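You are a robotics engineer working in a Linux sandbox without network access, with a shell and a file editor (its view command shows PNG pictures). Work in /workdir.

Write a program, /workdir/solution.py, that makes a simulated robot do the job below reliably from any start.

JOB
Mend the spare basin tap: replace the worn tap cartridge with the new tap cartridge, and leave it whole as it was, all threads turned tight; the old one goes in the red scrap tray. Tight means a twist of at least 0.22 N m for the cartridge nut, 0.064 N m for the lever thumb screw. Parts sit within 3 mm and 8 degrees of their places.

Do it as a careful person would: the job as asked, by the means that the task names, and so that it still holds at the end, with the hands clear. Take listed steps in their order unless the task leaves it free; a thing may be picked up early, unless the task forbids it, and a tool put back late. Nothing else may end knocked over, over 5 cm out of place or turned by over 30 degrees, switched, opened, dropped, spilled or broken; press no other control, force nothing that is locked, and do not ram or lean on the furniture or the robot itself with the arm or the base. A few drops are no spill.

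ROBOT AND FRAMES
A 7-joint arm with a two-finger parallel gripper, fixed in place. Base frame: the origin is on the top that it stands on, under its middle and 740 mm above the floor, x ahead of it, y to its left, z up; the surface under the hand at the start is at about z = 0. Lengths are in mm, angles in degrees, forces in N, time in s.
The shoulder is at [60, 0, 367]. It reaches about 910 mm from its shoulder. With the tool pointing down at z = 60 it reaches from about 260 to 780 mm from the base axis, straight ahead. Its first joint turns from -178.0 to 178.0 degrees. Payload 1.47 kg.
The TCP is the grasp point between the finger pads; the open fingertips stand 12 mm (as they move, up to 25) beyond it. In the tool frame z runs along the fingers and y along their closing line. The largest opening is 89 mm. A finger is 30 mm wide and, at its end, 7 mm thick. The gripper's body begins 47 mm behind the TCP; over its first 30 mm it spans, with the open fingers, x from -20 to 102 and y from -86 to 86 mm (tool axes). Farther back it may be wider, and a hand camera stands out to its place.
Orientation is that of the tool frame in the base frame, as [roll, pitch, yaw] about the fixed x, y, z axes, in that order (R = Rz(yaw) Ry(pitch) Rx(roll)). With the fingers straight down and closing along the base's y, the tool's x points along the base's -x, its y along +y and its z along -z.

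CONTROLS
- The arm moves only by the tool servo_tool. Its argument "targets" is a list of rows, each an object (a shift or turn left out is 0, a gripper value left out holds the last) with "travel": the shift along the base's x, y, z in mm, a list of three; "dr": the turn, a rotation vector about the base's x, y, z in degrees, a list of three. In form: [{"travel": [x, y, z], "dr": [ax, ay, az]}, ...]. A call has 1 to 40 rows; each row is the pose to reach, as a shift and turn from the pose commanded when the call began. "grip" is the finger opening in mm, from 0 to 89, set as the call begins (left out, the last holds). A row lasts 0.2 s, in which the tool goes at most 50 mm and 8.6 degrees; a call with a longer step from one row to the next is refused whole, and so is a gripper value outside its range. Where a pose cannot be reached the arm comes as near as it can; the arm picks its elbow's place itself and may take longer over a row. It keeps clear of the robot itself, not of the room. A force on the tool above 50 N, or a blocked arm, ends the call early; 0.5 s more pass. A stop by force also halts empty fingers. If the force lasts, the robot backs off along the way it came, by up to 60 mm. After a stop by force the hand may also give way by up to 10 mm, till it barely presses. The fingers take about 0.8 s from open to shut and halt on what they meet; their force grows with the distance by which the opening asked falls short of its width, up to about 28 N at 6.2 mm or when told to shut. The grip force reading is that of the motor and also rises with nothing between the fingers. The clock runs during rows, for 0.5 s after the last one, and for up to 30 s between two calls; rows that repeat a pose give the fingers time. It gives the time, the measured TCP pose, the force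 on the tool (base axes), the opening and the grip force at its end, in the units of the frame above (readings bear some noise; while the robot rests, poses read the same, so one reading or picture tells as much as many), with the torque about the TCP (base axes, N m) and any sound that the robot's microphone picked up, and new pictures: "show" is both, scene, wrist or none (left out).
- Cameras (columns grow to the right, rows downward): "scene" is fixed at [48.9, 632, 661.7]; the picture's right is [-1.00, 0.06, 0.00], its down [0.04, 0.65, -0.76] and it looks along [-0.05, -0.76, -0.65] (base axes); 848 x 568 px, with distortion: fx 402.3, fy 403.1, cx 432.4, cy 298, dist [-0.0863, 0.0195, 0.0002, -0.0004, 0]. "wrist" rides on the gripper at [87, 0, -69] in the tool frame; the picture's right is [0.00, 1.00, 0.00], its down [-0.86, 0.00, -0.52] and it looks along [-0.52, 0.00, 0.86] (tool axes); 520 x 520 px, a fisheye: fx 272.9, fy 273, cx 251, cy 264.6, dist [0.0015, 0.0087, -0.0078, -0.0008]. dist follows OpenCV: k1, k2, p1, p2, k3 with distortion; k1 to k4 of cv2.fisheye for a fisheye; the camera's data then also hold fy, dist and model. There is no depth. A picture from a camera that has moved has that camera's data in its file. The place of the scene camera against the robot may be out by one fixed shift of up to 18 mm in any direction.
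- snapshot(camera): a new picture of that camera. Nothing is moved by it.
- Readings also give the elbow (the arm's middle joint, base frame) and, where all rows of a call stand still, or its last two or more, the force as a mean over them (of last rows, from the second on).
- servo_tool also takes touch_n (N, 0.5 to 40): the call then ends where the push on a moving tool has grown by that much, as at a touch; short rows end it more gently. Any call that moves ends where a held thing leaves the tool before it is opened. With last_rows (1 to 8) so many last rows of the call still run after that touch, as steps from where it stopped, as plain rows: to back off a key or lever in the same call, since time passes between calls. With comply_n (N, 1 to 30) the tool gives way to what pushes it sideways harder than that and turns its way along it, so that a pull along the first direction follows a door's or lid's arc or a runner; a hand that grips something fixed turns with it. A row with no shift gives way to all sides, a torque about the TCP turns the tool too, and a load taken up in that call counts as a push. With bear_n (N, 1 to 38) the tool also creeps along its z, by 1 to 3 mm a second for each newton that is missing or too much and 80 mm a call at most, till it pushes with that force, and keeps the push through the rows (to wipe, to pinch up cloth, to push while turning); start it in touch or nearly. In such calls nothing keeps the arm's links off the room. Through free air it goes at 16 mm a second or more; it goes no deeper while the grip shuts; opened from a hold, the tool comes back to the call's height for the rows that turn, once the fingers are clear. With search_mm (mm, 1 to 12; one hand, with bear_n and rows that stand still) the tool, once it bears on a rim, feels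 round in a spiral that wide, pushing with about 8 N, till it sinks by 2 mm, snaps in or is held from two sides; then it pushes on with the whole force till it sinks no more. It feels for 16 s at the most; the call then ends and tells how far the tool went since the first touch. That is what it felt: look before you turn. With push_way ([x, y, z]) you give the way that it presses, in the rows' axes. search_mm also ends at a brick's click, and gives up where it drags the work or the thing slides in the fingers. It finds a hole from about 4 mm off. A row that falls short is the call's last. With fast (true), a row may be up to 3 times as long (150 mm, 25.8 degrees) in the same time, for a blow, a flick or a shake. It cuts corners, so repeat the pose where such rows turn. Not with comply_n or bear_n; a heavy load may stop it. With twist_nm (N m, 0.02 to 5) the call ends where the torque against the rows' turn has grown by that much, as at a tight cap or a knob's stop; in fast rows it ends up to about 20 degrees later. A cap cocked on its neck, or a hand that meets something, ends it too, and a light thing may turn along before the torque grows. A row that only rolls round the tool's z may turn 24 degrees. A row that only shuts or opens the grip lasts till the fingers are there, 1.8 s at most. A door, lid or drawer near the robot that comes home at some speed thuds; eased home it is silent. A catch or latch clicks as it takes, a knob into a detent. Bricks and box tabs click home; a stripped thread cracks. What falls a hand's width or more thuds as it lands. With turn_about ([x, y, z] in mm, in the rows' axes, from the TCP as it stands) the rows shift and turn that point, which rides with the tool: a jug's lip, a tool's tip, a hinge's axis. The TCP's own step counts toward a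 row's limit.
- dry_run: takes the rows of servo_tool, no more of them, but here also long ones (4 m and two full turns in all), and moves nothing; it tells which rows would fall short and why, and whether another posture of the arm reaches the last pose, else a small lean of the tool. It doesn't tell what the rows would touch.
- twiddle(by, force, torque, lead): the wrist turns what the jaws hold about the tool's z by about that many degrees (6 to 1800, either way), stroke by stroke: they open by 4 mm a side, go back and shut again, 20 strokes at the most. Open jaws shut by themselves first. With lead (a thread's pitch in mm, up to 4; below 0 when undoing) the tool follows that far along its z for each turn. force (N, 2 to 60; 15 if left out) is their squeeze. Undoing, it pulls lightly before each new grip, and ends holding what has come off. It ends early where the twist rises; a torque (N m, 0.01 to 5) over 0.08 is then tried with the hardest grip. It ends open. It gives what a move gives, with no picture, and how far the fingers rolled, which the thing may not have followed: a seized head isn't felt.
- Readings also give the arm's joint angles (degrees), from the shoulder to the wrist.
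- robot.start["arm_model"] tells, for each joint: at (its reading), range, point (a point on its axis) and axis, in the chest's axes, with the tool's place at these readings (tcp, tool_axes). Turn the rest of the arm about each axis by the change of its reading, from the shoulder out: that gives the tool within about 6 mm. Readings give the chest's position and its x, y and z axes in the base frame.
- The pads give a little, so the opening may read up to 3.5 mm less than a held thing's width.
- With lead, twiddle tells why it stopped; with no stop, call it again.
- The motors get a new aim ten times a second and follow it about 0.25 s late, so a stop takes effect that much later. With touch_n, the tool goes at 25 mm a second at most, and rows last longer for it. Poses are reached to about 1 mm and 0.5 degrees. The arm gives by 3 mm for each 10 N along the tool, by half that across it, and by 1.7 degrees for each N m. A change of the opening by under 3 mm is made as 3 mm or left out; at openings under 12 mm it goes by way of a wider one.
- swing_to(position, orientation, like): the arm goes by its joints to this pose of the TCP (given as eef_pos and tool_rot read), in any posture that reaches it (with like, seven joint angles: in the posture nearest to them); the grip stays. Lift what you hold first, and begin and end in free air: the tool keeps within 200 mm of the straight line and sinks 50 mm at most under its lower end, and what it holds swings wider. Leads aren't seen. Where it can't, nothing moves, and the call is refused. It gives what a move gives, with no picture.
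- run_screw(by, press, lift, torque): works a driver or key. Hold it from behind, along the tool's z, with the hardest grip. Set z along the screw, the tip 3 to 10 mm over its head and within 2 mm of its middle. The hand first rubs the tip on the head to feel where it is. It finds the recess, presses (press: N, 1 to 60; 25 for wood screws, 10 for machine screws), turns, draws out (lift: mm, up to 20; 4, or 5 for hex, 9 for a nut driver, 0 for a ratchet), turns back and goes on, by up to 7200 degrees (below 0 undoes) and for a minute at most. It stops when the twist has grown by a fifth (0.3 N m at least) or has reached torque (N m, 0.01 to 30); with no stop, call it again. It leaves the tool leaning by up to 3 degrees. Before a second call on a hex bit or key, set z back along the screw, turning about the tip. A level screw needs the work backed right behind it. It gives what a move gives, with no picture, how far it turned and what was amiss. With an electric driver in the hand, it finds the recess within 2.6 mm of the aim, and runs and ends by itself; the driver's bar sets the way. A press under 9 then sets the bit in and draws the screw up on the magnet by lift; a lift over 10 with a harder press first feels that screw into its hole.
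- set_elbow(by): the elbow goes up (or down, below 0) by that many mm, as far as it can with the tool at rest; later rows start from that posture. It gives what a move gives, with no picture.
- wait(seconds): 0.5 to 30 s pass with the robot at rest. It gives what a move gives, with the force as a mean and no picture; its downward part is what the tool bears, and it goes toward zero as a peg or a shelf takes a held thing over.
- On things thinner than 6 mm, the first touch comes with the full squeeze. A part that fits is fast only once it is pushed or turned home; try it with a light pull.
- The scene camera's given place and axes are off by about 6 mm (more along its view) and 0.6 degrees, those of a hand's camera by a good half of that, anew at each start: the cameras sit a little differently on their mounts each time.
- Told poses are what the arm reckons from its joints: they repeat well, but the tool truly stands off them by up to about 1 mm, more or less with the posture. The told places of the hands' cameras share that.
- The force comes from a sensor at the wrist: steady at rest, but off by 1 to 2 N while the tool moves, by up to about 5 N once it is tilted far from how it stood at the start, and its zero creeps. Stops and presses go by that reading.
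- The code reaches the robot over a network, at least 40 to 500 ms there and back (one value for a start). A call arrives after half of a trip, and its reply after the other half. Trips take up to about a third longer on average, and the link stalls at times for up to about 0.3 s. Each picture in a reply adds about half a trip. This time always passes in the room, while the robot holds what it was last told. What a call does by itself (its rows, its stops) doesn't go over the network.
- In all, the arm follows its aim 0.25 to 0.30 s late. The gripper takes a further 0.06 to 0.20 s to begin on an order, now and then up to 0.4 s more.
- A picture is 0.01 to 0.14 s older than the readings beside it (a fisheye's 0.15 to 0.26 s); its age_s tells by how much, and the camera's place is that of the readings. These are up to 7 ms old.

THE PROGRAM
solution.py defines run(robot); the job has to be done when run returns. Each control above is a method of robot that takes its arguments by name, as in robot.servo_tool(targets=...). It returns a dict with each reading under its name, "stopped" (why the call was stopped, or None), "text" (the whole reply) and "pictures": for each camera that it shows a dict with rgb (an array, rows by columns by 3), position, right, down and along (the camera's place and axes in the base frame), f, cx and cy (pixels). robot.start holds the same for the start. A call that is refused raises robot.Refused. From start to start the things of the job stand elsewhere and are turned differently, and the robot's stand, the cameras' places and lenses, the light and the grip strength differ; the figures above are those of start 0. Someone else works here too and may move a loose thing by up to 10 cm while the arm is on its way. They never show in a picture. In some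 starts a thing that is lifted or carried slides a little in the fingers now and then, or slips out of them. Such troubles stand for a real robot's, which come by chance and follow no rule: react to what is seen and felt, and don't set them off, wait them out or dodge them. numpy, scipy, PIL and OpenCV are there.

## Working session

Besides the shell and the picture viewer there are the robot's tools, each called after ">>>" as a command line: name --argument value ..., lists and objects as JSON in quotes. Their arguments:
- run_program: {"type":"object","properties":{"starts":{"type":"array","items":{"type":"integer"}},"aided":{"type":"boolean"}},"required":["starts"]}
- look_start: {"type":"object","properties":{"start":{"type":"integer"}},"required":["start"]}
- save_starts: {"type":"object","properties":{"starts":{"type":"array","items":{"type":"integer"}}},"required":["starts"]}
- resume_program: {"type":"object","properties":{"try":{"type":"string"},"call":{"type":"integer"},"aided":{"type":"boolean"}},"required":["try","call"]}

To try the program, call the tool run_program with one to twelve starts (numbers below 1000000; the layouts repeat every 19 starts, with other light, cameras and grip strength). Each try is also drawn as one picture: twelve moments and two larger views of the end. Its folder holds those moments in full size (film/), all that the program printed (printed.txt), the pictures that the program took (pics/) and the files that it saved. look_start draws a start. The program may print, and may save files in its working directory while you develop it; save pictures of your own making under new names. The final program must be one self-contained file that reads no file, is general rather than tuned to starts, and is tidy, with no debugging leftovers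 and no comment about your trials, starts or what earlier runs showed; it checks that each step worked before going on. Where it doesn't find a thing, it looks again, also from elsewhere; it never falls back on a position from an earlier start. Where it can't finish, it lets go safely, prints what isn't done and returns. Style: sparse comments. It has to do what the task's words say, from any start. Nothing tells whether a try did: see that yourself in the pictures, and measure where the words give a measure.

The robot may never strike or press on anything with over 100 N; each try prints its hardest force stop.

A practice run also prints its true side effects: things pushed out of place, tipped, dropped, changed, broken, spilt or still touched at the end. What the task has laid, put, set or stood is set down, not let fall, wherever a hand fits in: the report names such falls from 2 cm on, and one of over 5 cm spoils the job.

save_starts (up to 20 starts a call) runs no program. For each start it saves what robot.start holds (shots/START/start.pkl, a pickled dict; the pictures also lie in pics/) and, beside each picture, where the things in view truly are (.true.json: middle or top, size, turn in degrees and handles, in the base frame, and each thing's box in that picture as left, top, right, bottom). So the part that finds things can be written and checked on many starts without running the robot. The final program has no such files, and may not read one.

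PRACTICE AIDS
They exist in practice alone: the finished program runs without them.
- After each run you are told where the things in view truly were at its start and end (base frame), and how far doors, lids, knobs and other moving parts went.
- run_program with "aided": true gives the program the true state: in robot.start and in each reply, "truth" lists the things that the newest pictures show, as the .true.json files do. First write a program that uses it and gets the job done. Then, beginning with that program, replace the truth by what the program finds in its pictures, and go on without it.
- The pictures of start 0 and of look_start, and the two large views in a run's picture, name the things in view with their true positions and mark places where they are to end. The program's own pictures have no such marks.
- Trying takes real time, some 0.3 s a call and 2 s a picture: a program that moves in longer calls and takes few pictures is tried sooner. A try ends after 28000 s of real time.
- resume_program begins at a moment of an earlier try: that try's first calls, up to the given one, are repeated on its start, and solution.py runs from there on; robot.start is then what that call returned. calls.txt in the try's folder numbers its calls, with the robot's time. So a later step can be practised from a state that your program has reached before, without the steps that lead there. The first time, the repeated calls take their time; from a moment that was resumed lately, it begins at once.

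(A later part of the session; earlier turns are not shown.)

```bash
cd /workdir; cat dev/cam.py dev/coarse.py dev/plate.py dev/shape.py dev/find.py; cat dev/dbg.py dev/inject.py dev/show.py dev/stats.py
```

```text
class View:
    """A picture with its camera; `mount` corrects the hand camera's told place (mm) and axes (rad)."""

    def __init__(self, pic, mount=np.zeros(6)):
        self.pic = pic
        self.rgb = np.asarray(pic['rgb'], np.float32)
        self.log = np.log(cv2.GaussianBlur(self.rgb, (0, 0), 0.6) + 6)
        self.fisheye = pic.get('model') == 'fisheye'
        self.remount(mount)

    def remount(self, mount):
        axes = np.array([self.pic[k] for k in ('right', 'down', 'along')], float).T
        self.origin = np.asarray(self.pic['position'], float) + axes @ mount[:3]
        self.axes = axes @ Rot.from_rotvec(mount[3:]).as_matrix()

    def project(self, points):
        x, y, z = np.moveaxis((points - self.origin) @ self.axes, -1, 0)
        k = self.pic['dist']
        if self.fisheye:
            r = np.hypot(x, y) + 1e-9
            a = np.arctan2(r, z)
            s = a * np.polyval([k[3], k[2], k[1], k[0], 1], np.minimum(a, 1.3) ** 2) / r
        else:
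            z = np.maximum(z, 1.)
            r2 = np.minimum((x * x + y * y) / (z * z), 2.)
            s = (1 + k[0] * r2 + k[1] * r2 * r2) / z
        return np.stack([self.pic['f'] * x * s + self.pic['cx'], self.pic['fy'] * y * s + self.pic['cy']], -1)

    def sees(self, px):
        """Inside the picture and clear of the hand."""
        x, y = px[..., 0], px[..., 1]
        rows, cols = self.rgb.shape[:2]
        ok = (x > 1) & (y > 1) & (x < cols - 2) & (y < rows - 2)
        if self.fisheye:
            x, y = (x - self.pic['cx']) / self.pic['f'], (y - self.pic['cy']) / self.pic['fy']
            ok &= (np.hypot(x, y) < 1.04) & (y < 0.55)
        return ok

    def sample(self, px, image=None):
        flat = px.reshape(-1, 2).astype(np.float32)
        image = self.log if image is None else image
        grid = np.resize(flat, (len(flat) // 1000 + 1, 1000, 2))
        out = cv2.remap(image, grid, None, cv2.INTER_LINEAR, borderMode=cv2.BORDER_REPLICATE)
        return out.reshape(-1, *image.shape[2:])[:len(flat)].reshape(px.shape[:-1] + image.shape[2:])

    def plan(self, centre, yaw, half, res, image=None):
        """The picture laid flat on the level of `centre`: points, values and validity."""
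        a, b = np.meshgrid(np.arange(-half[0], half[0] + 1e-6, res), np.arange(-half[1], half[1] + 1e-6, res))
        points = centre + a[..., None] * way(yaw) + b[..., None] * way(yaw + 90)
        px = self.project(points)
        return points, self.sample(px, image), self.sees(px)


BOARD_Z, PLATE_Z, TRAY_Z, TRAY_RIM = 12., 22., 16., 34.
BOARD_HALF, PLATE_HALF, TRAY_HALF = (420., 155.), (85., 65.), (55., 45.)
AXIS_BEHIND_MIDDLE = 25.
FINGERTIP = 25.2
CARRY = 220.


def brightness(log):
    return log.mean(-1)


def warmth(log):
    return log[..., 0] - log[..., 2]


def side_steps(field, ok, half, gap, cap):
    """For every pixel as a rectangle's middle: the mean outward rise of `field` over each of its sides."""
    sides = []
    for axis, reach, length in ((1, half[0], half[1]), (0, half[1], half[0])):
        both = np.roll(ok, gap, axis) & np.roll(ok, -gap, axis)
        rise = np.clip((np.roll(field, -gap, axis) - np.roll(field, gap, axis)) / cap, -1, 1) * both
        size = 2 * int(length) + 1
        rise = cv2.blur(rise.astype(np.float32), (1, size) if axis else (size, 1), borderType=cv2.BORDER_CONSTANT)
        for sign in (1, -1):
            shift = np.float32([[1, 0, -sign * reach * axis], [0, 1, -sign * reach * (1 - axis)]])
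            sides.append(sign * cv2.warpAffine(rise, shift, rise.shape[::-1]))
    return np.array(sides)


def find_board(view):
    """The brown board with the grey plate near its middle: (score, board's middle, its long way)."""
    res, span, middle = 6., 1020., np.array([250., 0., BOARD_Z + 4])
    _, log, ok = view.plan(middle, 0, (span, span), res)
    stack = np.dstack([brightness(log), warmth(log), ok]).astype(np.float32)
    c = span / res
    best = (-9., None, None)
    for yaw in np.arange(0, 180, 2.):
        flat = cv2.warpAffine(stack, cv2.getRotationMatrix2D((c, c), yaw, 1), stack.shape[:2])
        seen = flat[..., 2] > 0.99
        rim = side_steps(flat[..., 0], seen, np.divide(BOARD_HALF, res), 2, 0.4)
        plate = side_steps(flat[..., 1], seen, np.divide(PLATE_HALF, res), 2, 0.2).mean(0)
        score = 0.1 * (rim[0] + rim[1]) + 0.15 * (rim[2] + rim[3]) + 0.5 * cv2.dilate(plate, np.ones((5, 5)))
        row, col = np.unravel_index(score.argmax(), score.shape)
        if score[row, col] > best[0]:
            best = (score[row, col], middle + res * ((col - c) * way(yaw) + (row - c) * way(yaw + 90)), yaw)
    return best


def find_plate(view, board, front):
    """The plate's rough middle and front anywhere on the board."""
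    res, best = 3., (-9., None, None)
    for yaw in front + np.arange(-40, 41, 4):
        points, log, ok = view.plan(at(board, PLATE_Z), yaw - 90, (330, 270), res)
        score = side_steps(warmth(log), ok, np.divide(PLATE_HALF, res), 2, 0.2).mean(0)
        if score.max() > best[0]:
            best = (score.max(), at(points.reshape(-1, 3)[score.argmax()], 0), yaw)
    return best[1:]


def plate_edges(view, middle, front, reach):
    """Edge points of the plate near a guess: their places on the plate, pixels and normals in the picture."""
    along, across = np.linspace(-78, 78, 27), np.linspace(-58, 58, 21)
    local = np.array([(sign * PLATE_HALF[1], a, sign, 0) for sign in (1, -1) for a in along] +
                     [(a, sign * PLATE_HALF[0], 0, sign) for sign in (1, -1) for a in across])
    axes = np.array([way(front), way(front + 90)])
    points, normals = at(middle, 0) + local[:, :2] @ axes, local[:, 2:] @ axes
    points[:, 2] = np.where(((view.origin - points) * normals).sum(1) > 0, BOARD_Z, PLATE_Z)
    steps = np.arange(-reach - 3, reach + 3.01, 0.25)
    px = view.project(points[:, None] + steps[:, None] * normals[:, None])
    profile = np.mean([warmth(view.sample(px + d)) for d in ((0, 0), (1, 0), (-1, 0), (0, 1), (0, -1))], 0)
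    rise = gaussian_filter1d(profile, 5, axis=1, order=1, mode='nearest')[:, 12:-12]
    k = rise.argmax(1) + 12
    rows = np.arange(len(k))
    good = (rise.max(1) > 0.008) & view.sees(px).all(1) & (k > 12) & (k < len(steps) - 13)
    tangent = view.project(points + np.cross(UP, normals)) - view.project(points)
    normal = tangent[:, ::-1] * (1, -1) / np.linalg.norm(tangent, axis=1)[:, None]
    return np.c_[local[:, :2], points[:, 2]][good], px[rows, k][good], normal[good]


def fit_plate(views, middle, front, mount=None):
    """The plate's middle and front, the share of its outline seen, and the mount (fitted unless given)."""
    scale = np.array([2., 2., 2., .004, .004, .004])
    x = np.r_[middle[:2], front, np.zeros(6) if mount is None else []]

    def misfit(x):
        out = [x[3:]]
        for view, (local, px, normal) in zip(views, edges):
            view.remount(x[3:] * scale if mount is None else mount)
            out.append(((view.project(at(x, 0) + turn(x[2]).apply(local)) - px) * normal).sum(1))
        return np.concatenate(out)

    for reach in (14, 8, 4):
        edges = [plate_edges(view, x, x[2], reach) for view in views]
        if sum(len(e[0]) for e in edges) < 20:
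            return middle, front, 0., mount
        x = least_squares(misfit, x, loss='cauchy', f_scale=reach / 6).x
    share = (np.abs(misfit(x)[len(x) - 3:]) < 1.5).sum() / (96 * len(views))
    return at(x, 0), x[2], share, x[3:] * scale if mount is None else mount


Pose = namedtuple('Pose', 'place rot')


def circle(radius, z, y=0.):
    """Points of a level circle, each with its tangent."""
    a = np.linspace(0, 2 * np.pi, max(int(radius * 1.8), 8), endpoint=False)
    return np.c_[radius * np.cos(a), y + radius * np.sin(a), z + 0 * a, -np.sin(a), np.cos(a), 0 * a]


def segment(a, b):
    n = max(int(np.linalg.norm(b - a) / 3), 2)
    return np.c_[a + np.outer((np.arange(n) + 0.5) / n, b - a), np.tile(unit(b - a), (n, 1))]


class Shape:
    """A turned body, given by the (radius, height) corners of its outside and how deep it is hollow from below."""

    def __init__(self, section, hollow=0, blade=None, dots=()):
        corners = np.array(section + [(section[-1][0], hollow), (section[0][0], hollow)])
        mask = cv2.fillPoly(np.zeros((300, 120), np.uint8), [np.int32(corners * 4 + (0, 4))], 1)
        self.mask = cv2.erode(mask, np.ones((3, 3)))
        self.walls = [(r, low, high) for (r, low), (s, high) in zip(section, section[1:]) if r == s and high > low]
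        lines = [circle(r, z) for r, z in section if r] + [circle(*dot) for dot in dots]
        self.blade = blade and np.array(blade, float)
        if blade:
            root, tip = (self.blade[i] + [(0, 8, 0), (0, -8, 0)] for i in (0, 1))
            lines += [segment(root[0], tip[0]), segment(root[1], tip[1]), segment(*tip)]
        self.lines = np.vstack(lines)
        self.middle = UP * section[-1][1] / 2
        self.balls = [(UP * (low + high) / 2, np.hypot(r, (high - low) / 2)) for r, low, high in self.walls]
        self.balls += [(p, 11) for p in np.linspace(*self.blade, 5)] if blade else []

    def points(self, pose):
        return pose.place + pose.rot.apply(self.lines[:, :3])

    def centre(self, pose):
        return pose.place + pose.rot.apply(self.middle)

    def edges(self, eye):
        """The edges and outlines that show from a point in the body's own axes: points and tangents."""
        lines = [self.lines]
        for radius, low, high in self.walls:
            half = np.degrees(np.arccos(min(radius / (np.hypot(*eye[:2]) + 1e-6), 1)))
            if half > 30:
                sides = radius * way(bearing(eye) + half), radius * way(bearing(eye) - half)
                lines += [segment(at(side, low), at(side, high)) for side in sides]
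        lines = np.vstack(lines)
        rays = lines[:, None, :3] + np.arange(1, 46, 1.2)[:, None] * unit(eye - lines[:, :3])[:, None]
        rows = np.clip(rays[..., 2] * 4 + 4.5, 0, 299).astype(int)
        cols = np.clip(np.hypot(rays[..., 0], rays[..., 1]) * 4 + 0.5, 0, 119).astype(int)
        shown = lines[~self.mask[rows, cols].any(1)]
        return shown[:, :3], shown[:, 3:]

    def resting(self, rot, point, edge=np.min):
        """The pose with this turn in which the body's middle is over a point and its lowest edge level with it."""
        return Pose(at(point - rot.apply(self.middle), point[2] - edge(rot.apply(self.lines[:, :3])[:, 2])), rot)


def agreement(views, shape, pose, shifts=np.zeros((1, 3)), gap=1.):
    """How much of the body's edges the pictures bear out, for each shift of the pose."""
    total, matrix = 0., pose.rot.as_matrix()
    for view in views:
        points, tangents = shape.edges((view.origin - pose.place) @ matrix)
        points = pose.place + points @ matrix.T
        px = view.project(points)
        along = view.project(points + tangents @ matrix.T) - px
        weight = np.linalg.norm(along, axis=1)
        along = gap * unit(along)
        across = along[:, ::-1] * (1, -1)
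        slope = view.project(points + np.eye(3)[:, None]) - px
        px = px + np.tensordot(shifts, slope, 1)
        step, grain = (np.linalg.norm(view.sample(px + d) - view.sample(px - d), axis=-1) for d in (across, along))
        step = np.maximum(step - grain, 0)
        total = total + ((step / (step + 0.2) - 0.25) * view.sees(px)) @ weight / (weight.max() + 1e-9)
    return total / len(views)


def grid(reach, step, heights=(0,)):
    a = np.arange(-reach, reach + 1e-6, step)
    return np.array([(x, y, z) for x in a for y in a for z in heights], float)


def slide(views, shape, pose, shifts, gap):
    scores = agreement(views, shape, pose, shifts, gap)
    return scores.max(), Pose(pose.place + shifts[scores.argmax()], pose.rot)


def refine(views, shape, pose, free=True):
    """Climbs to the best pose nearby; unless free, the body only slides and turns on its level."""
    axes = np.eye(3) if free else UP[None][:shape.blade is not None]
    for step, angle, gap in ((1., 6., 1.5), (0.7, 3., 1.2), (0.35, 1.2, 1.), (0.2, 0.5, 1.)):
        shifts = grid(2 * step, step, (-step, 0, step) if free else (0,))
        best = slide(views, shape, pose, shifts, gap)
        for axis in np.tile(axes, (2, 1)):
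            pose = best[1]
            for sign in (1, -1):
                rot = Rot.from_rotvec(sign * angle * axis, degrees=True) * pose.rot
                turned = Pose(shape.centre(pose) - rot.apply(shape.middle), rot)
                best = max(best, slide(views, shape, turned, shifts, gap), key=first)
        pose = best[1]
    return best


def quality(views, shape, pose):
    """About 0.4 where the pictures clearly show the body in that pose, and 0.1 or less where they show none."""
    counts = [len(shape.edges(pose.rot.inv().apply(view.origin - pose.place))[0]) for view in views]
    return agreement(views, shape, pose)[0] / np.mean(counts)


def blueness(log, mat):
    return np.clip((min(warmth(mat) - 0.52, -0.15) - warmth(log)) / 0.3 + 0.5, 0, 1)


def redness(log, mat):
    return np.clip(((log - mat) @ np.float32([1, -1, 0]) - 0.3) / 0.3, 0, 1)


def blobs(mask, points, res):
    """Points of each patch of a mask, the largest first, with its area."""
    mask = cv2.morphologyEx(mask.astype(np.uint8), cv2.MORPH_OPEN, np.ones((2, 2), np.uint8))
    count, label, stats, _ = cv2.connectedComponentsWithStats(mask)
    order = sorted(range(1, count), key=lambda i: -stats[i, 4])
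    return [(points[label == i], stats[i, 4] * res * res) for i in order[:6]]


def cover(view, solid, px):
    """How far a convex solid covers each of the pixels (0 to 1)."""
    hull = cv2.convexHull(view.project(solid).astype(np.float32))[:, 0].astype(float)
    side = np.roll(hull, -1, 0) - hull
    normal = side[:, ::-1] * (1, -1) / (np.linalg.norm(side, axis=1)[:, None] + 1e-9)
    return np.clip(0.5 - (px @ normal.T - (hull * normal).sum(1)).max(1) / 2.5, 0, 1)


def box(x, y, z):
    return np.array([(a, b, c) for a in x for b in y for c in z], float)


def drum(radius, low, high):
    return np.vstack([circle(radius, low), circle(radius, high)])[:, :3]


BARREL, RIB, STEM = drum(12.5, 0, 38), box((11, 15.7), (-3, 3), (12, 31)), box((-5, 5), (-5, 5), (38, 65))


def fit_cartridge(views, mats, place):
    """Place and rib direction of the standing blue cartridge, and how well its shape agrees (0 to 1)."""
    data = []
    for view, mat in zip(views, mats):
        x, y, w, h = cv2.boundingRect(view.project(drum(26, 0, 45) + place).astype(np.float32))
        px = np.mgrid[x:x + w, y:y + h].reshape(2, -1).T.astype(float)
        px = px[view.sees(px)]
        data.append((view, px, blueness(view.sample(px), mat)))

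    def misfit(x):
        out = []
        for view, px, blue in data:
            barrel, rib, stem = (cover(view, turn(x[2]).apply(s) + at(x, place[2]), px) for s in (BARREL, RIB, STEM))
            out.append(np.maximum(barrel, rib) * (1 - stem) - blue)
        return np.concatenate(out)

    def cost(x):
        return (misfit(x) ** 2).sum()

    def refine(x):
        return minimize(cost, x, method='Nelder-Mead', options=dict(
            xatol=0.1, fatol=0.1, initial_simplex=x + np.vstack([np.zeros(3), np.diag([2., 2., 10.])]))).x

    x = refine(np.r_[place[:2], 0.])
    x = refine(min((np.r_[x[:2], a] for a in range(0, 360, 10)), key=cost))
    x = min((refine(x + (0, 0, a)) for a in (0, 90, 180, 270)), key=cost)
    return at(x, place[2]), x[2], 1 - cost(x) / (sum((blue ** 2).sum() for _, _, blue in data) + 1)


import pickle, sys, traceback, builtins, time
np.set_printoptions(precision=2, suppress=True)
_n = [0]
def log(*a):
    with open('log.txt', 'a') as f: builtins.print(*a, file=f)
def print(*a, **k):
    log(*a); builtins.print(*a, **k)
def _short(r):
    return [l for l in r['text'].split('\n') if not l.startswith(('chest','elbow','joint','t:','eef','tool_rot','wrist_f','moment','opening','grasp_f','stopped','mean force','stops so far'))]
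def _who():
    f = sys._getframe(2); names = []
    while f and len(names) < 3:
        if f.f_code.co_name not in ('move', 'do', 'call', 'run', 'attend', '_run', 'wrapped', '<module>', '<genexpr>', '<listcomp>', 'send', '<lambda>') and f.f_code.co_filename == _who.__code__.co_filename: names.append(f.f_code.co_name)
        f = f.f_back
    return '<'.join(names)
def _truth(r):
    T = {t['name']: t for t in r.get('truth', [])}
    return T, '; '.join(f"{k.replace('tap ','').replace('cartridge','c').replace('lever thumb ','')} {[round(c,1) for c in t['centre']]} y{t['yaw']:.0f} t{t['tilt']}".replace('.0','').replace(', ',',') for k, t in T.items() if 'centre' in t and not any(w in k for w in ('board', 'leaflet', 'shirt')))
class Proxy:
    job = None
    def __init__(self, robot):
        self.robot, self.start, self.Refused = robot, robot.start, robot.Refused
        pickle.dump(dict(robot.start), open('start.pkl', 'wb'))
    def send(self, name, **args):
        extra = {k: v for k, v in args.items() if k != 'targets'}
        try:
            r = getattr(self.robot, name)(**args)
        except self.Refused as e:
            log('REFUSED', _who(), name, extra, str(e)[:300]); raise
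        _n[0] += 1
        with open('replies.pkl', 'ab') as f: pickle.dump((name, args, {k: v for k, v in r.items() if k != 'pictures'}), f)
        if name == 'snapshot':
            T, text = _truth(r); log(f'#{_n[0]} look {_who()}', text); j = Proxy.job
            pickle.dump(dict(pic=r['pictures']['wrist'], p=j.hand.pos, rot=j.hand.last['tool_rot'], truth=T, opening=j.hand.opening, mount=j.mount, who=_who()), open(f'v{_n[0]:03d}.pkl', 'wb'))
        elif name == 'dry_run':
            log(f'#{_n[0]} dry_run {_who()}', r['text'][:400].replace('\n', ' | '))
        else:
            log(f"#{_n[0]} {_who()} {name if name != 'servo_tool' else ''}{extra or ''} t{r['t']} p{r['eef_pos']} r{r['tool_rot']} F{r['wrist_force']} M{r['moment']} op{r['opening']}/{r['grasp_force']} j7 {r['joint angles'][6]} {(r['stopped'] or '').replace('the force on the tool changed by as much as was asked','touch').split('; the commanded')[0][:130]} {_short(r) or ''}")
        return r
    def call(self, name, **args):
        return self.send(name, **args)
    def __getattr__(self, name):
        return lambda **args: self.call(name, **args)
def _pose(p):
    return p and f'{p.place} tilt {tilt(p.rot):.0f} axis {bearing(p.rot.apply(UP)):.0f} x {bearing(p.rot.apply((1,0,0))):.1f}'
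def _trace(name, show=lambda r: r):
    fn = globals()[name]
    def wrapped(*a, **k):
        r = fn(*a, **k); log('   =', name, show(r)); return r
    globals()[name] = wrapped
def _trace_m(name, show, cls=None):
    cls = cls or Job
    fn = getattr(cls, name)
    def wrapped(self, *a, **k):
        t = time.process_time()
        try:
            r = fn(self, *a, **k)
        except Trouble as e:
            if name in ('fit', 'remove', 'find_tap'): print('TROUBLE', name, [getattr(x, 'name', x) for x in a], e, 'call', _n[0])
            raise
        log('   ==', name, [x.name for x in a if isinstance(x, Part)], show(self, r), 'cpu %.1f' % (time.process_time() - t)); return r
    setattr(cls, name, wrapped)
_trace('find_board'); _trace('find_plate'); _trace('fit_plate', lambda r: r[:3]); _trace('fit_cartridge'); _trace('quality')
_trace_m('locate_tap', lambda s, r: (s.bench.axis, s.bench.front, s.mount[:3], np.degrees(s.mount[3:]), s.bench.tray, _pose(s.bench.loose[NEW])))
_trace_m('centre_on_tap', lambda s, r: (s.bench.axis, s.offset, s.hand.rise))
_trace_m('sight', lambda s, r: (_pose(r), list(s.errors.values())))
_trace_m('search', lambda s, r: _pose(r))
_trace('fit_pose', lambda r: (round(r[0], 1), _pose(r[1])))
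_trace_m('inspect', lambda s, r: (r[0], _pose(r[1])))
_trace_m('put_down', lambda s, r: _pose(r))
_trace_m('over_tap', lambda s, r: (s.bench.axis, s.bench.front))
_trace_m('over_tray', lambda s, r: s.bench.tray)
_trace_m('grips', lambda s, r: r[:3], Bench)
_trace_m('free_places', lambda s, r: r[:2], Bench)
for _name in ('feel_top', 'holds_twist', 'fit', 'remove', 'find_tap', 'take', 'take_cartridge', 'recover', 'lower_on', 'topple'): _trace_m(_name, lambda s, r: r)
_init = Job.__init__
def _new_init(self, robot):
    _init(self, robot); Proxy.job = self
Job.__init__ = _new_init
_run = run
def run(robot):
    try:
        _run(Proxy(robot))
    except Exception:
        print(traceback.format_exc())


class _Inject:
    chance, most = 0.35, 4
    count, rng, wait = 0, None, None
_take_up = Job.take_up
def _new_take_up(self, part, *a, **k):
    _take_up(self, part, *a, **k)
    I = _Inject
    I.rng = I.rng or np.random.default_rng(int(abs(sum(self.robot.start['pictures']['scene']['position'])) * 10))
    I.wait = I.rng.uniform(1.6, 7.5) if self.held.usual and I.count < I.most and I.rng.random() < I.chance else None
Job.take_up = _new_take_up
def _call(self, name, **args):
    I, hand = _Inject, Proxy.job.hand
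    if name != 'servo_tool' or not hand.load or I.wait is None:
        return self.send(name, **args)
    rows = args['targets']
    k = max(int(I.wait / 0.2), 0)
    if k >= len(rows):
        I.wait -= 0.2 * len(rows) + 0.7
        return self.send(name, **args)
    I.wait = None; I.count += 1
    rest = rows[k:k + 4]
    if k:
        r = self.send(name, **{**args, 'targets': rows[:k]})
        if r['stopped']: return r
        t0, r0 = np.array(rows[k - 1].get('travel', [0, 0, 0])), Rot.from_rotvec(rows[k - 1]['dr'], degrees=True)
        rest = [{'travel': (np.array(w.get('travel', [0, 0, 0])) - t0).tolist(), 'dr': (Rot.from_rotvec(w['dr'], degrees=True) * r0.inv()).as_rotvec(degrees=True).tolist()} for w in rest]
    print('DROP', Proxy.job.held.part.name, 'call', _n[0])
    self.send(name, **{**args, 'targets': rest + rest[-1:] * 3, 'grip': hand.load + 7})
    return self.send(name, targets=[{}], grip=0)
Proxy.call = _call
import sys,re
d,a,b=sys.argv[1],int(sys.argv[2]),int(sys.argv[3]); key=sys.argv[4] if len(sys.argv)>4 else ''; skip=sys.argv[5].split(',') if len(sys.argv)>5 else []
n=0; last=None
for l in open('/workdir/runs/%s/log.txt'%d):
    l=l.rstrip(); m=re.match(r'#(\d+) ',l)
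    if m: n=int(m.group(1))
    if not a<=n<=b: continue
    if m and ' look ' in l[:14]:
        t='; '.join(x for x in re.findall(r'[a-z ]+ \[[^;]*',l.split(' ',3)[3] if len(l.split(' ',3))>3 else '') if any(k in x for k in key.split(',')))
        if t!=last and t: print('#%d look'%n,t); last=t
        continue
    if re.match(r'#\d+ look_from',l) or '= fit_plate' in l or any(s in l for s in skip): continue
    l=re.sub(r'np\.float64\(([-\d]+\.?\d{0,2})\d*\)',r'\1',l).replace('array(','').replace('])',']'); l=re.sub(r'(\d\.\d\d)\d+',r'\1',l); l=re.sub(r' cpu 0\.\d| j7 \S+| t\d+\.\d|(?<=\d)\.0(?=[,\]])','',l); l=re.sub(r' +',' ',l).replace(', ',',')
    if '== sight' in l: l=re.sub(r',\[\[.*','',l)
    print(l[:260])
import sys,re,glob
seat={'new cartridge':164,'cartridge nut':141,'dome':140,'lever':174,'thumb screw':195}
for d in sorted(glob.glob(sys.argv[1]+'*')):
    L=open(d+'/log.txt').read().split('\n'); rise=0; cur=[]; out=[]; tops=[]
    for l in L:
        if '== centre_on_tap' in l: rise=float(re.findall(r'[-\d.]+(?=\)+ cpu)',l)[0])
        if re.search(r'(touch|bear)<lower_on',l): cur.append((float(re.search(r'p\[([^\]]*)\]',l).group(1).split(',')[2])-rise,'b' if 'bear<' in l else ''))
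        m=re.search(r"== lower_on \['(.*)'\]",l)
        if m: out.append(m.group(1)[-4:]+' '+','.join('%.1f%s'%(z-seat[m.group(1)],b) for z,b in cur)); cur=[]
        m=re.search(r"== feel_top \['(.*)'\] (\S+)",l)
        if m: tops.append('%s%.1f'%(m.group(1).split()[-1][0].upper(),float(m.group(2))))
    tw=[re.search(r'M\[[^\]]*, ([^,\]]*)\]',l).group(1) for l in L if re.match(r'#\d+ (<lambda><)?holds_twist',l)]
    print(d[-7:],'rise %.1f'%rise,' | '.join(out),'\n        ',' '.join(tops),'TW',' '.join(tw))
```

```bash
cd /workdir; grep -n "TROUBLE\|DROP" runs/017_start50/log.txt | head -30; python3 dev/show.py 017_start50 60 130 "nut,tap" | cut -c1-250 | head -90
```

```text
81:DROP thumb screw call 66
84:TROUBLE remove ['thumb screw', 0] it slipped out of the fingers call 68
275:TROUBLE remove ['cartridge nut', 0] it does not come off its thread call 224
369:TROUBLE remove ['cartridge nut', 1] it does not come off its thread call 309
463:TROUBLE remove ['cartridge nut', 2] it does not come off its thread call 394
557:TROUBLE remove ['cartridge nut', 3] it does not come off its thread call 479
651:TROUBLE remove ['cartridge nut', 4] it does not come off its thread call 564
#60 _call<clasp<unscrew {'grip': 0} p[520.3,484.8,196.3] r[179.8,0,-97.2] F[0.3,0.2,0.6] M[-0.02,0.05,0] op21.6/27.9
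#61 _call<unscrew<take_off {'fast': True} p[520.4,485.4,196.6] r[179.5,-0.2,42.9] F[0.5,1.2,1] M[-0.07,0.01,0.01] op21.6/27.6
#62 _call<unscrew<take_off {'fast': True} p[520.5,484.6,196.8] r[179.6,-0.2,-177.1] F[0,0.4,0.8] M[-0.01,0.06,0.01] op21.6/27.7
#63 _call<unscrew<take_off {'touch_n': 3} p[520.2,484,204.3] r[179.5,-0.1,-177.3] F[0.3,0.3,0.1] M[-0.04,0.03,0.01] op21.6/27.6
#64 _call<lift<take_off {'touch_n': 14} p[520.9,484.2,224.4] r[179.6,-0.1,-177.4] F[0.8,0.2,0.1] M[-0.04,0.1,0.01] op21.6/27.4
#65 _call<lift<take_off p[520.7,484.3,224.1] r[179.6,-0.1,-177.3] F[0.7,0.2,0] M[-0.03,0.09,0.01] op21.6/28.3
 == free_places ['thumb screw'] [([378.,568.,45.],269.99),([378.,548.,45.],239.99)]
#66 _call<travel<park p[378.6,567.6,218.7] r[179.8,-0.4,89.9] F[0.5,0.5,0.4] M[-0.06,0.08,0.02] op21.6/28.2
DROP thumb screw call 66
#67 _call<put_down<park {'grip': 28.6} p[377.6,567.5,103.6] r[179.8,-0.4,89.9] F[0.8,0.8,0.8] M[-0.11,0.1,0.01] op28.3/0.0 ['heard: thud']
#68 _call<put_down<park {'grip': 0} p[377.7,567.5,103.6] r[179.8,-0.4,89.9] F[0.8,0.7,0.8] M[-0.11,0.12,0.01] op0.0/22.9
TROUBLE remove ['thumb screw',0] it slipped out of the fingers call 68
#69 _call<withdraw p[377.9,568,250.6] r[179.9,0.4,89.9] F[0.1,0.2,0.6] M[-0.02,0.01,0.01] op0.0/22.1
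#70 _call<travel<over_tap p[520.5,484.9,220.6] r[179.9,0.4,89.9] F[0.3,0.3,1.1] M[-0.04,0.04,0.01] op0.0/22.4
#71 look  spare basin tap [520,523,66] y-180 t0
 == over_tap [] ([519.99,485.24,0. ],89.93)
#72 _call<feel_top<recover p[520.5,484.9,253] r[179.9,0.3,89.9] F[0.7,0.8,0.8] M[-0.1,0.09,0.01] op0.0/22.6
#73 _call<feel_top<recover {'grip': 15} p[520.3,484.9,252] r[179.9,0.3,89.9] F[0.4,0.3,0.6] M[-0.04,0.06,0.02] op14.9/0.0
#74 _call<touch<feel_top {'touch_n': 2.5} p[520.5,485.3,204.2] r[179.9,0.4,89.9] F[0,0,0.9] M[-0.01,-0.01,0] op14.9/0.0
 == feel_top ['thumb screw'] -inf
#75 _call<recover<remove p[520.2,484.8,214.7] r[179.9,0.3,89.9] F[0.5,0.3,0.8] M[-0.03,0.06,0] op14.9/0.0
#76 _call<look_from<survey p[519.7,485.4,220.2] r[179.9,0.3,90] F[0.9,0.3,0.9] M[-0.06,0.13,0] op14.9/0.0
#77 _call<look_from<survey {'grip': 89} p[519.9,483,237.8] r[-179.8,0.3,-66.8] F[0.8,0.3,0.4] M[-0.04,0.1,0.01] op88.8/0.0
#78 _call<look_from<survey {'grip': 89} p[520.5,481.7,240] r[180,0.2,-90.1] F[0.6,0.6,0.6] M[-0.08,0.08,0] op88.8/0.1
#80 _call<look_from<survey {'grip': 89} p[520,482.5,240.7] r[179.8,0,68.7] F[1.3,0.6,0.5] M[-0.07,0.18,0.01] op88.8/0.0
#81 _call<look_from<survey {'grip': 89} p[520.4,482,240.4] r[179.9,0.3,179.9] F[0.3,-0.2,0.8] M[0.04,0.05,0.01] op88.8/0.2
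#83 _call<look_from<survey {'grip': 89} p[514.5,476.8,330.6] r[179.9,0.2,90] F[0.4,0.3,0.3] M[-0.04,0.05,0] op88.8/0.1
#85 _call<look_from<survey {'grip': 89} p[520.6,482.3,240.5] r[180,0.3,-0.1] F[0.4,0.3,1.4] M[-0.03,0.06,0.01] op88.8/0.2
 = fit_pose (13.4,'[374.26 571.25 7.65] tilt 22 axis 121 x 112.7')
#87 _call<look_from<inspect p[372.8,574.9,220.7] r[-180,0.3,-62.9] F[1.3,0.5,0.7] M[-0.08,0.17,0.01] op88.8/0.0
#89 _call<look_from<inspect p[372.6,574.8,220] r[179.8,0.2,57.1] F[0.6,0,0.5] M[0.01,0.08,0] op88.8/0.1
#91 _call<look_from<inspect p[372.9,574.7,221] r[-180,0.3,177.1] F[0.3,0.4,0.4] M[-0.07,0.04,0] op88.8/0.2
 = fit_pose (14.9,'[377.05 568.57 9.02] tilt 27 axis 121 x 135.0')
 = quality 0.39
 == inspect ['thumb screw'] (0.39,'[377.27 568.21 12.9 ] tilt 30 axis 121 x 120.9')
 == search ['thumb screw'] [377.27 568.21 12.9 ] tilt 30 axis 121 x 120.9 cpu 2.5
#93 _call<pick<recover {'grip': 39.6} p[372.8,574.4,260.7] r[180,0.2,177] F[0.8,0.5,0.4] M[-0.06,0.1,0] op39.1/0.0
 == grips ['thumb screw'] [([369.95,580.44,39.73],300.91,0,30),([369.95,580.44,39.73],300.91,-5,25),([374.06,573.57,42.73],300.91,-30,0)]
#94 dry_run _call<reaches<pick every row is in reach
#95 _call<travel<pick p[370.2,580.3,260.7] r[-180,0.1,121] F[0.3,0.6,0.3] M[-0.09,0.04,0.01] op39.1/0.1
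#96 _call<lower_and_clasp<pick p[370,580.4,84.4] r[-179.9,0.1,121] F[0.4,0.2,0.2] M[-0.02,0.06,0.01] op39.1/0.0
#97 _call<touch<lower_and_clasp {'touch_n': 4} p[370.2,580.7,40.3] r[-180,0.1,121] F[0.8,0.5,0.1] M[-0.06,0.1,0.01] op39.1/0.1
#98 _call<clasp<lower_and_clasp {'grip': 0} p[370.2,580.7,40.4] r[-180,0.1,121] F[0.6,0.4,0.3] M[-0.06,0.08,0.01] op21.1/28.3
#99 _call<lift<pick {'touch_n': 14} p[370.1,580.3,59.7] r[-180,0.1,121] F[0.8,0.4,0.5] M[-0.05,0.11,0.02] op21.1/27.8
#100 _call<lift<pick p[370,580.5,219.8] r[-180,0.1,121] F[0.4,0.6,0.6] M[-0.08,0.05,0] op21.1/28.1
#101 _call<park<recover p[370.5,580,280.1] r[-180,0.1,121] F[0.7,0.7,0.4] M[-0.1,0.08,0] op21.1/27.9
 == free_places ['thumb screw'] [([386.93,578. ,42.36],179.93),([367.46,597.07,42.36],239.93)]
#102 dry_run _call<reaches<park every row is in reach
#103 _call<travel<park p[386.7,578.3,280.6] r[-180,-30,0] F[0.4,0.5,0.6] M[-0.05,0.1,-0.02] op21.1/28.0
#104 _call<put_down<park p[387.7,578,103.3] r[-180,-29.9,-0.1] F[0.1,0,0.7] M[0.02,0.05,0.02] op21.1/27.8
#105 _call<touch<put_down {'touch_n': 3} p[387.2,578.2,58.8] r[179.9,-29.8,0] F[0.5,0.3,0] M[-0.05,0.07,0] op21.1/28.2
#106 _call<touch<put_down {'touch_n': 2} p[387.5,578.5,43.6] r[179.9,-29.8,0] F[0.5,0.4,1.1] M[-0.01,0.09,0] op21.1/27.9 stopped in row 8: touch
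#107 _call<release<put_down {'grip': 39.1} p[387.5,578.3,43.5] r[179.9,-29.8,0] F[0.7,0.3,0.6] M[-0.03,0.11,0] op39.1/0.0
#108 _call<put_down<park p[386.8,577.8,98.7] r[179.9,-29.8,0] F[0.3,0.4,0.4] M[-0.04,0.06,-0.02] op39.1/0.1
 == put_down [] [388.57 578.5 12. ] tilt 0 axis 120 x -0.1
#109 _call<look_from<survey p[387,578.3,219.7] r[179.9,-29.8,0] F[0.2,-0.1,0.7] M[0.03,0.07,0.02] op39.1/0.1
#110 _call<look_from<survey {'grip': 89} p[519.6,481.4,239.7] r[-179.7,0.1,-90.3] F[0.4,0.2,0.2] M[-0.02,0.05,0] op88.8/0.0
#112 _call<look_from<survey {'grip': 89} p[519.9,481.6,239.8] r[180,0,68.8] F[0.4,0.6,0] M[-0.08,0.06,0.02] op88.8/0.1
#113 _call<look_from<survey {'grip': 89} p[520,481.8,240.2] r[180,0.3,179.8] F[0.7,0.3,0.4] M[-0.04,0.1,0.01] op88.8/0.1
#115 _call<look_from<survey {'grip': 89} p[514,476.4,329.5] r[179.9,0.1,90] F[0.3,0.3,0.6] M[-0.02,0.04,0] op88.8/0.1
#117 _call<look_from<survey {'grip': 89} p[519.7,481.8,240.3] r[-180,0.2,0] F[0.6,0.1,0.7] M[0,0.09,0.01] op88.8/0.0
 = fit_pose (13.3,'[386. 579.58 8.26] tilt 3 axis 115 x 3.7')
#119 _call<look_from<inspect p[385.8,579.6,219.6] r[-179.9,-0.1,-63.6] F[0.5,0.3,0.7] M[-0.04,0.07,0] op88.8/0.0
#121 _call<look_from<inspect p[385.9,579.3,220.7] r[179.9,-0.1,56.3] F[0.4,0.1,0.1] M[-0.01,0.06,0] op88.8/0.0
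#123 _call<look_from<inspect p[385.6,579.4,219.4] r[-180,0.3,176.3] F[-0.1,0.3,0.6] M[-0.04,-0.02,0] op88.8/0.0
 = fit_pose (12,'[388.38 579.52 9.18] tilt 5 axis -156 x 6.3')
 = quality 0.32
 == inspect ['thumb screw'] (0.32,'[387.65 579.2 12. ] tilt 0 axis 0 x -156.5') cpu 1.0
 == search ['thumb screw'] [387.65 579.2 12. ] tilt 0 axis 0 x -156.5 cpu 2.7
 == recover ['thumb screw'] None cpu 6.3
 == remove ['thumb screw'] None cpu 6.3
#125 _call<travel<over_tap {'grip': 60} p[520.1,484.5,219.7] r[-179.9,0.1,89.8] F[0.5,0.3,0] M[-0.04,0.07,0.01] op60.0/0.0
 == over_tap [] ([520.35,484.52,0. ],90.04)
#127 _call<lower_and_clasp<take_off p[519.7,485.1,218.8] r[-180,0.1,89.9] F[0.4,0.7,0.5] M[-0.09,0.06,0.01] op60.0/0.1
#128 _call<touch<lower_and_clasp {'touch_n': 4} p[520.1,484.7,174] r[-179.9,0.1,89.8] F[1,0.4,0.4] M[-0.04,0.14,0.01] op60.0/0.0
#129 _call<clasp<lower_and_clasp {'grip': 0} p[520.1,484.8,174.3] r[-179.9,0,89.8] F[0.4,0.3,0.6] M[-0.04,0.07,0.01] op42.0/27.2
#130 _call<lift<take_off {'touch_n': 14} p[520.1,484.6,193.9] r[-179.9,0.1,89.8] F[0.4,0.5,-1.2] M[-0.07,0.05,0] op42.0/27.6 ['heard: pop']
```

```bash
cd /workdir; sed -i "s/('move', 'do', 'call', 'run'/('move', 'do', 'call', '_call', 'run'/" dev/dbg.py; python3 dev/show.py 017_start50 155 230 "nut,tap" | sed 's/_call<//' | cut -c1-200
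```

```text
#155 travel<over_tap {'grip': 59} p[520,485,219.8] r[179.8,-0.2,90] F[0.7,0.4,0.8] M[-0.05,0.09,0.01] op58.8/0.2
#156 look  c nut [520,485,124] y-180 t0;  spare basin tap [520,523,66] y-180 t0
 == over_tap [] ([520.09,485.16,0. ],89.99)
#157 lower_and_clasp<take_off p[519.2,486,186.5] r[179.8,-0.2,90] F[0.7,0.9,0.3] M[-0.12,0.09,0.01] op58.8/0.3
#158 touch<lower_and_clasp {'touch_n': 4} p[518.8,485.4,140.6] r[179.8,-0.2,90] F[0.5,0.7,0.3] M[-0.1,0.07,0.01] op58.8/0.1
#159 clasp<lower_and_clasp {'grip': 0} p[520.1,485.6,141.1] r[179.7,-0.1,90] F[2.6,2.5,0.2] M[0,0,0] op40.8/27.5
#160 release<take_off {'grip': 59} p[519.2,484.8,141] r[179.7,-0.1,90] F[0.4,0.3,0.4] M[-0.03,0.06,0] op58.3/0.1
#161 unscrew<take_off {'fast': True} p[519.4,485.5,141.2] r[180,0,-50.4] F[0.4,0.5,0.2] M[-0.06,0.06,0] op58.3/0.1
#162 unscrew<take_off {'fast': True} p[519.8,485.4,141] r[-179.9,0,-97.1] F[1,0.3,0.5] M[-0.04,0.14,0] op58.3/0.1
#163 clasp<unscrew {'grip': 0} p[520.1,485.5,140.8] r[-180,-0.1,-97] F[2.3,1,0.4] M[-0.01,0.05,-0.07] op42.0/27.5
#164 unscrew<take_off {'fast': True} p[519.7,484.8,141.4] r[179.9,-0.3,42.9] F[1.3,0.6,-0.1] M[0.11,0.17,0.02] op42.0/27.1
#165 unscrew<take_off {'fast': True} p[520.5,485,141.5] r[180,-0.2,-176.7] F[1.8,-1.6,0.2] M[0,-0.09,-0.01] op41.5/27.6
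#166 unscrew<take_off {'touch_n': 3} p[520.5,485,141.5] r[-180,-0.2,-176.5] F[1.5,-0.5,0.5] M[-0.1,0,0.04] op41.5/27.3 stopped in row 3: touch
#167 unscrew<take_off {'grip': 55} p[519.7,485.8,142.8] r[180,-0.2,-177.1] F[0.4,0.2,0.4] M[-0.02,0.05,0] op55.2/0.1
#168 unscrew<take_off {'fast': True} p[519.3,485.2,142.3] r[-180,0,42.6] F[0.3,0,0.3] M[0.02,0.02,0] op55.2/0.1
#169 unscrew<take_off {'fast': True} p[519.3,485.7,142.8] r[179.9,0.1,-97.5] F[0.7,0.3,0.4] M[-0.02,0.08,0.01] op55.2/0.0
#170 clasp<unscrew {'grip': 0} p[520,485.3,142.6] r[180,0,-97.5] F[2,-1.4,1.1] M[-0.04,0.16,0.03] op42.5/27.8
#171 unscrew<take_off {'fast': True} p[519.8,485.1,143.1] r[179.8,0.1,42.7] F[2.4,-1.8,0.7] M[-0.04,0.16,-0.03] op42.5/27.6
#172 unscrew<take_off {'fast': True} p[520,485.1,143.5] r[-180,0.3,-177.2] F[1.7,-3.3,0.9] M[0.09,0.11,-0.02] op42.5/28.2
#173 unscrew<take_off {'touch_n': 3} p[520,485.1,143.5] r[-180,0.3,-177.2] F[1.5,-1.1,0.3] M[-0.05,0.08,0.04] op42.5/28.0 stopped in row 2: touch
#174 unscrew<take_off {'grip': 55} p[519.5,485.7,143.5] r[179.9,-0.4,-177.3] F[0.6,0.4,0.5] M[-0.05,0.08,0.01] op54.5/0.1
#175 unscrew<take_off {'fast': True} p[519.4,485.3,143.6] r[-179.9,-0.5,42.2] F[0.4,0.3,0.3] M[-0.02,0.05,0.01] op54.5/0.1
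#176 unscrew<take_off {'fast': True} p[519.2,485.4,143.5] r[-180,-0.2,-97.4] F[0.2,0.4,0.5] M[-0.04,0.01,0] op54.5/0.0
#177 clasp<unscrew {'grip': 0} p[520,485.4,143.8] r[-180,-0.2,-97.5] F[1.7,-1.5,0.6] M[-0.11,0.07,0.01] op41.5/27.7
#178 unscrew<take_off {'fast': True} p[519.7,484.8,144.4] r[179.8,-0.4,43] F[3.1,-2.1,1] M[-0.03,0.11,-0.02] op41.3/27.4
#179 unscrew<take_off {'fast': True} p[520,485.1,144.9] r[-179.9,-0.1,-177] F[2.4,-3.7,0.9] M[0,0.15,-0.03] op41.3/27.4
#180 unscrew<take_off {'touch_n': 3} p[520,485.1,144.9] r[180,-0.1,-176.6] F[2.5,-2.2,0.1] M[0.01,0.1,-0.03] op41.3/27.3 stopped in row 3: touch
#181 unscrew<take_off {'grip': 55} p[519.6,485.8,144.2] r[-180,-0.1,-177.3] F[0.6,0.3,0.6] M[-0.04,0.08,0] op54.5/0.1
#182 unscrew<take_off {'fast': True} p[519.2,486.1,144.7] r[-179.8,-0.3,42.1] F[0.7,0.4,0] M[-0.06,0.09,-0.01] op54.5/0.1
#183 unscrew<take_off {'fast': True} p[519.8,485.4,144.5] r[179.9,-0.2,-98.2] F[0.6,0.4,0] M[-0.06,0.06,0] op54.5/0.0
#184 clasp<unscrew {'grip': 0} p[520,485.7,144.7] r[-179.9,0,-97.6] F[3.5,2.7,0.7] M[-0.01,0.1,-0.02] op42.0/27.0
#185 unscrew<take_off {'fast': True} p[519.4,484.8,145] r[179.9,-0.2,42.7] F[-0.8,-2.5,1.8] M[-0.02,0.06,-0.02] op42.0/27.2
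#186 unscrew<take_off {'fast': True} p[520.2,485.3,145.4] r[180,0.1,-177.4] F[2.4,-1.4,0.1] M[-0.04,0.07,0] op42.0/28.0
#187 unscrew<take_off {'touch_n': 3} p[519.8,485.1,147.5] r[-179.9,-0.1,-177.7] F[0.4,0.1,-0.1] M[-0.06,0.02,0] op41.5/26.6 stopped in row 4: touch
#188 unscrew<take_off {'grip': 55} p[519.6,485.3,145.9] r[180,-0.1,-177.8] F[0,0.2,0.8] M[-0.03,-0.02,0.01] op55.2/0.1
#189 unscrew<take_off {'fast': True} p[519.6,485.2,146] r[-179.9,-0.1,42.6] F[0.4,0.2,0.8] M[-0.02,0.06,0] op55.2/0.0
#190 unscrew<take_off {'fast': True} p[519.8,485.4,145.7] r[179.8,-0.1,-97.3] F[0.6,0.7,0.7] M[-0.1,0.1,0.01] op55.2/0.2
#191 clasp<unscrew {'grip': 0} p[520,485.8,145.8] r[179.9,0,-97.2] F[0.7,0.6,0.8] M[-0.09,0.1,0] op42.0/27.6
#192 unscrew<take_off {'fast': True} p[519.5,484.9,146.2] r[179.8,-0.1,42.2] F[1.4,-2.2,0.3] M[0.08,0.15,-0.4] op42.0/27.5
#193 unscrew<take_off {'fast': True} p[519.7,484.7,147.8] r[-179.9,-0.1,-177.1] F[-0.8,-4.4,1.3] M[-0.22,0.16,-0.23] op41.3/24.7
#194 unscrew<take_off {'touch_n': 3} p[519.7,484.7,147.8] r[-179.8,-0.1,-177.1] F[0.6,-1.6,0.1] M[-0.08,0.07,-0.08] op41.3/25.0 stopped in row 3: touch
#195 unscrew<take_off {'grip': 55} p[519.5,486.1,146.5] r[179.8,0.2,-177.1] F[0.5,0.5,0.6] M[-0.06,0.06,0] op54.5/0.1
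#196 unscrew<take_off {'fast': True} p[520.8,485.9,146.1] r[179.8,0,43] F[0.4,0.8,0.4] M[-0.11,0.04,0] op54.5/0.0
#197 unscrew<take_off {'fast': True} p[520.2,486.9,146.9] r[179.8,0.2,-97.2] F[0.8,0.6,1] M[-0.08,0.11,0.01] op54.5/0.0
#198 clasp<unscrew {'grip': 0} p[520.1,486.7,146.8] r[179.8,0.3,-97] F[3.4,3.3,0.8] M[-0.1,0.11,0.01] op42.5/27.6
#199 unscrew<take_off {'fast': True} p[520.6,485.1,145.9] r[179.6,0.3,42.6] F[-0.5,-2.1,0.6] M[-0.11,0.06,-0.44] op42.0/26.9
#200 unscrew<take_off {'fast': True} p[520.4,484.2,147] r[-179.9,-0.1,-176.7] F[-2.5,-4.6,0.7] M[-0.25,0.11,-0.05] op41.3/25.5
#201 unscrew<take_off {'touch_n': 3} p[520.4,484.2,147] r[-179.8,-0.1,-176.7] F[-2.4,-4.7,0.6] M[-0.1,0.03,-0.11] op41.3/25.6 stopped in row 2: touch
#202 unscrew<take_off {'grip': 55} p[519.8,487.3,148.3] r[179.5,0,-176.7] F[0.2,0.8,0.5] M[-0.11,0.03,0] op54.5/0.0
#203 unscrew<take_off {'fast': True} p[520.3,487.1,147.5] r[179.2,0.1,42.6] F[0.4,0.7,0.6] M[-0.09,0.04,0.02] op54.5/0.0
#204 unscrew<take_off {'fast': True} p[519.8,487.3,146.7] r[179.3,-0.1,-97.2] F[0.5,0.6,0.5] M[-0.06,0.07,0] op54.5/0.1
#205 clasp<unscrew {'grip': 0} p[521,487.3,147.2] r[179.6,0.1,-97.2] F[4.3,2.7,0.4] M[-0.11,0.11,0.04] op42.5/27.3
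#206 unscrew<take_off {'fast': True} p[521,484.9,146.1] r[179.5,0.3,42.3] F[1.6,-4,0.7] M[-0.04,0.1,-0.32] op42.0/26.9
#207 unscrew<take_off {'fast': True} p[519.7,484.4,146.7] r[179.7,0,-177.2] F[-0.5,-5.9,0.6] M[-0.2,0.08,-0.08] op41.3/27.8
#208 unscrew<take_off {'touch_n': 3} p[519.6,484.4,146.8] r[179.7,0,-176.8] F[0.7,-1.1,0.9] M[-0.1,0.07,0.04] op41.3/27.4 stopped in row 3: touch
#209 unscrew<take_off {'grip': 55} p[520.5,484.8,147.6] r[179.7,0,-176.8] F[0.4,0.8,0.5] M[-0.11,0.06,0.01] op54.5/0.0
#210 unscrew<take_off {'fast': True} p[520.7,484.8,147.4] r[-179.8,0,42.6] F[0.1,0.2,0.5] M[-0.01,0,0.01] op54.5/0.1
#211 unscrew<take_off {'fast': True} p[521.3,484.7,146.7] r[-180,-0.1,-97.7] F[-0.1,0.4,0.2] M[-0.05,-0.04,0.02] op54.5/0.0
#212 clasp<unscrew {'grip': 0} p[521.5,484.8,147.1] r[-179.8,0.1,-97.4] F[3.4,2,0.5] M[-0.04,0.05,0.03] op42.5/27.1
#213 unscrew<take_off {'fast': True} p[520.8,484,146.7] r[179.7,0.1,42.1] F[1,-1.8,0.5] M[-0.13,0.03,-0.49] op42.0/27.3
#214 unscrew<take_off {'fast': True} p[519.9,484.2,148.1] r[-179.8,0,-176.9] F[-1.4,-4.7,1.2] M[-0.04,0.03,-0.06] op41.3/26.3
#215 unscrew<take_off {'touch_n': 3} p[519.8,484.2,148.1] r[-179.8,0,-176.6] F[0.3,-2.2,0.7] M[-0.1,0.02,-0.06] op41.3/26.9 stopped in row 3: touch
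#216 unscrew<take_off {'grip': 55} p[520.4,486.2,148.1] r[179.5,0,-177.2] F[0.2,0.5,0.9] M[-0.05,0.01,0.01] op54.7/0.0
#217 unscrew<take_off {'fast': True} p[520.9,486,147.5] r[179.7,0.1,42.2] F[0.1,0.8,0.7] M[-0.11,0.03,0] op54.7/0.1
#218 unscrew<take_off {'fast': True} p[520.5,486.4,147.2] r[179.5,-0.1,-97.6] F[0.5,0.2,0.9] M[-0.03,0.08,0] op54.7/0.1
#219 clasp<unscrew {'grip': 0} p[521.5,485.7,147.3] r[179.7,0,-97.6] F[3.6,1.8,0.9] M[-0.04,0.06,0.03] op42.5/28.0
#220 unscrew<take_off {'fast': True} p[521.4,484,146.4] r[179.6,0.1,41.9] F[-0.3,-3.3,0.6] M[-0.22,-0.11,-0.49] op41.5/27.5
#221 unscrew<take_off {'fast': True} p[519.7,483.7,146.8] r[-179.7,-0.1,-177.2] F[-4,-7.4,2] M[-0.13,0.08,-0.07] op41.5/26.7
#222 unscrew<take_off {'touch_n': 3} p[519.7,483.7,146.8] r[-179.7,0,-176.9] F[-1.8,-4.4,1.7] M[-0.07,0,-0.07] op41.5/26.6 stopped in row 3: touch
#223 unscrew<take_off {'grip': 55} p[521.5,487.3,148] r[179.5,0,-177.7] F[0.7,0.7,1] M[-0.1,0.09,0.01] op54.7/0.1
#224 release<unscrew {'grip': 59} p[521.5,487.4,148] r[179.5,0,-177.7] F[0.4,0.7,1] M[-0.1,0.06,0] op58.8/0.1
TROUBLE remove ['cartridge nut',0] it does not come off its thread call 224
#225 withdraw p[520.7,487.8,250.5] r[179.5,0,-177.7] F[0.1,0.5,1.5] M[-0.07,0.02,0.01] op58.8/0.0
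#226 travel<over_tap p[520.7,487.9,219.4] r[179.5,0.1,89.4] F[0.6,0.4,1.1] M[-0.05,0.07,0.02] op58.8/0.0
#227 look  c nut [522,484,129] y-173 t0;  spare basin tap [519,522,66] y-176 t0
 == over_tap [] ([522.1 ,483.71,0. ],94.04)
#228 feel_top<recover p[523,485.9,219.8] r[179.5,0,89.4] F[0.1,0.6,0.9] M[-0.09,0,0.02] op58.8/0.0
#229 feel_top<recover {'grip': 20} p[523,486,207.3] r[179.5,0.1,89.4] F[0.3,0.4,0.5] M[-0.06,0.03,0.01] op19.9/0.0
#230 touch<feel_top {'touch_n': 2.5} p[522.9,485.8,167.1] r[179.5,0.1,89.4] F[0,0.5,1.4] M[-0.1,0.05,0.02] op19.9/0.0 stopped in row 23: touch
 == feel_top ['cartridge nut'] 5.0
```

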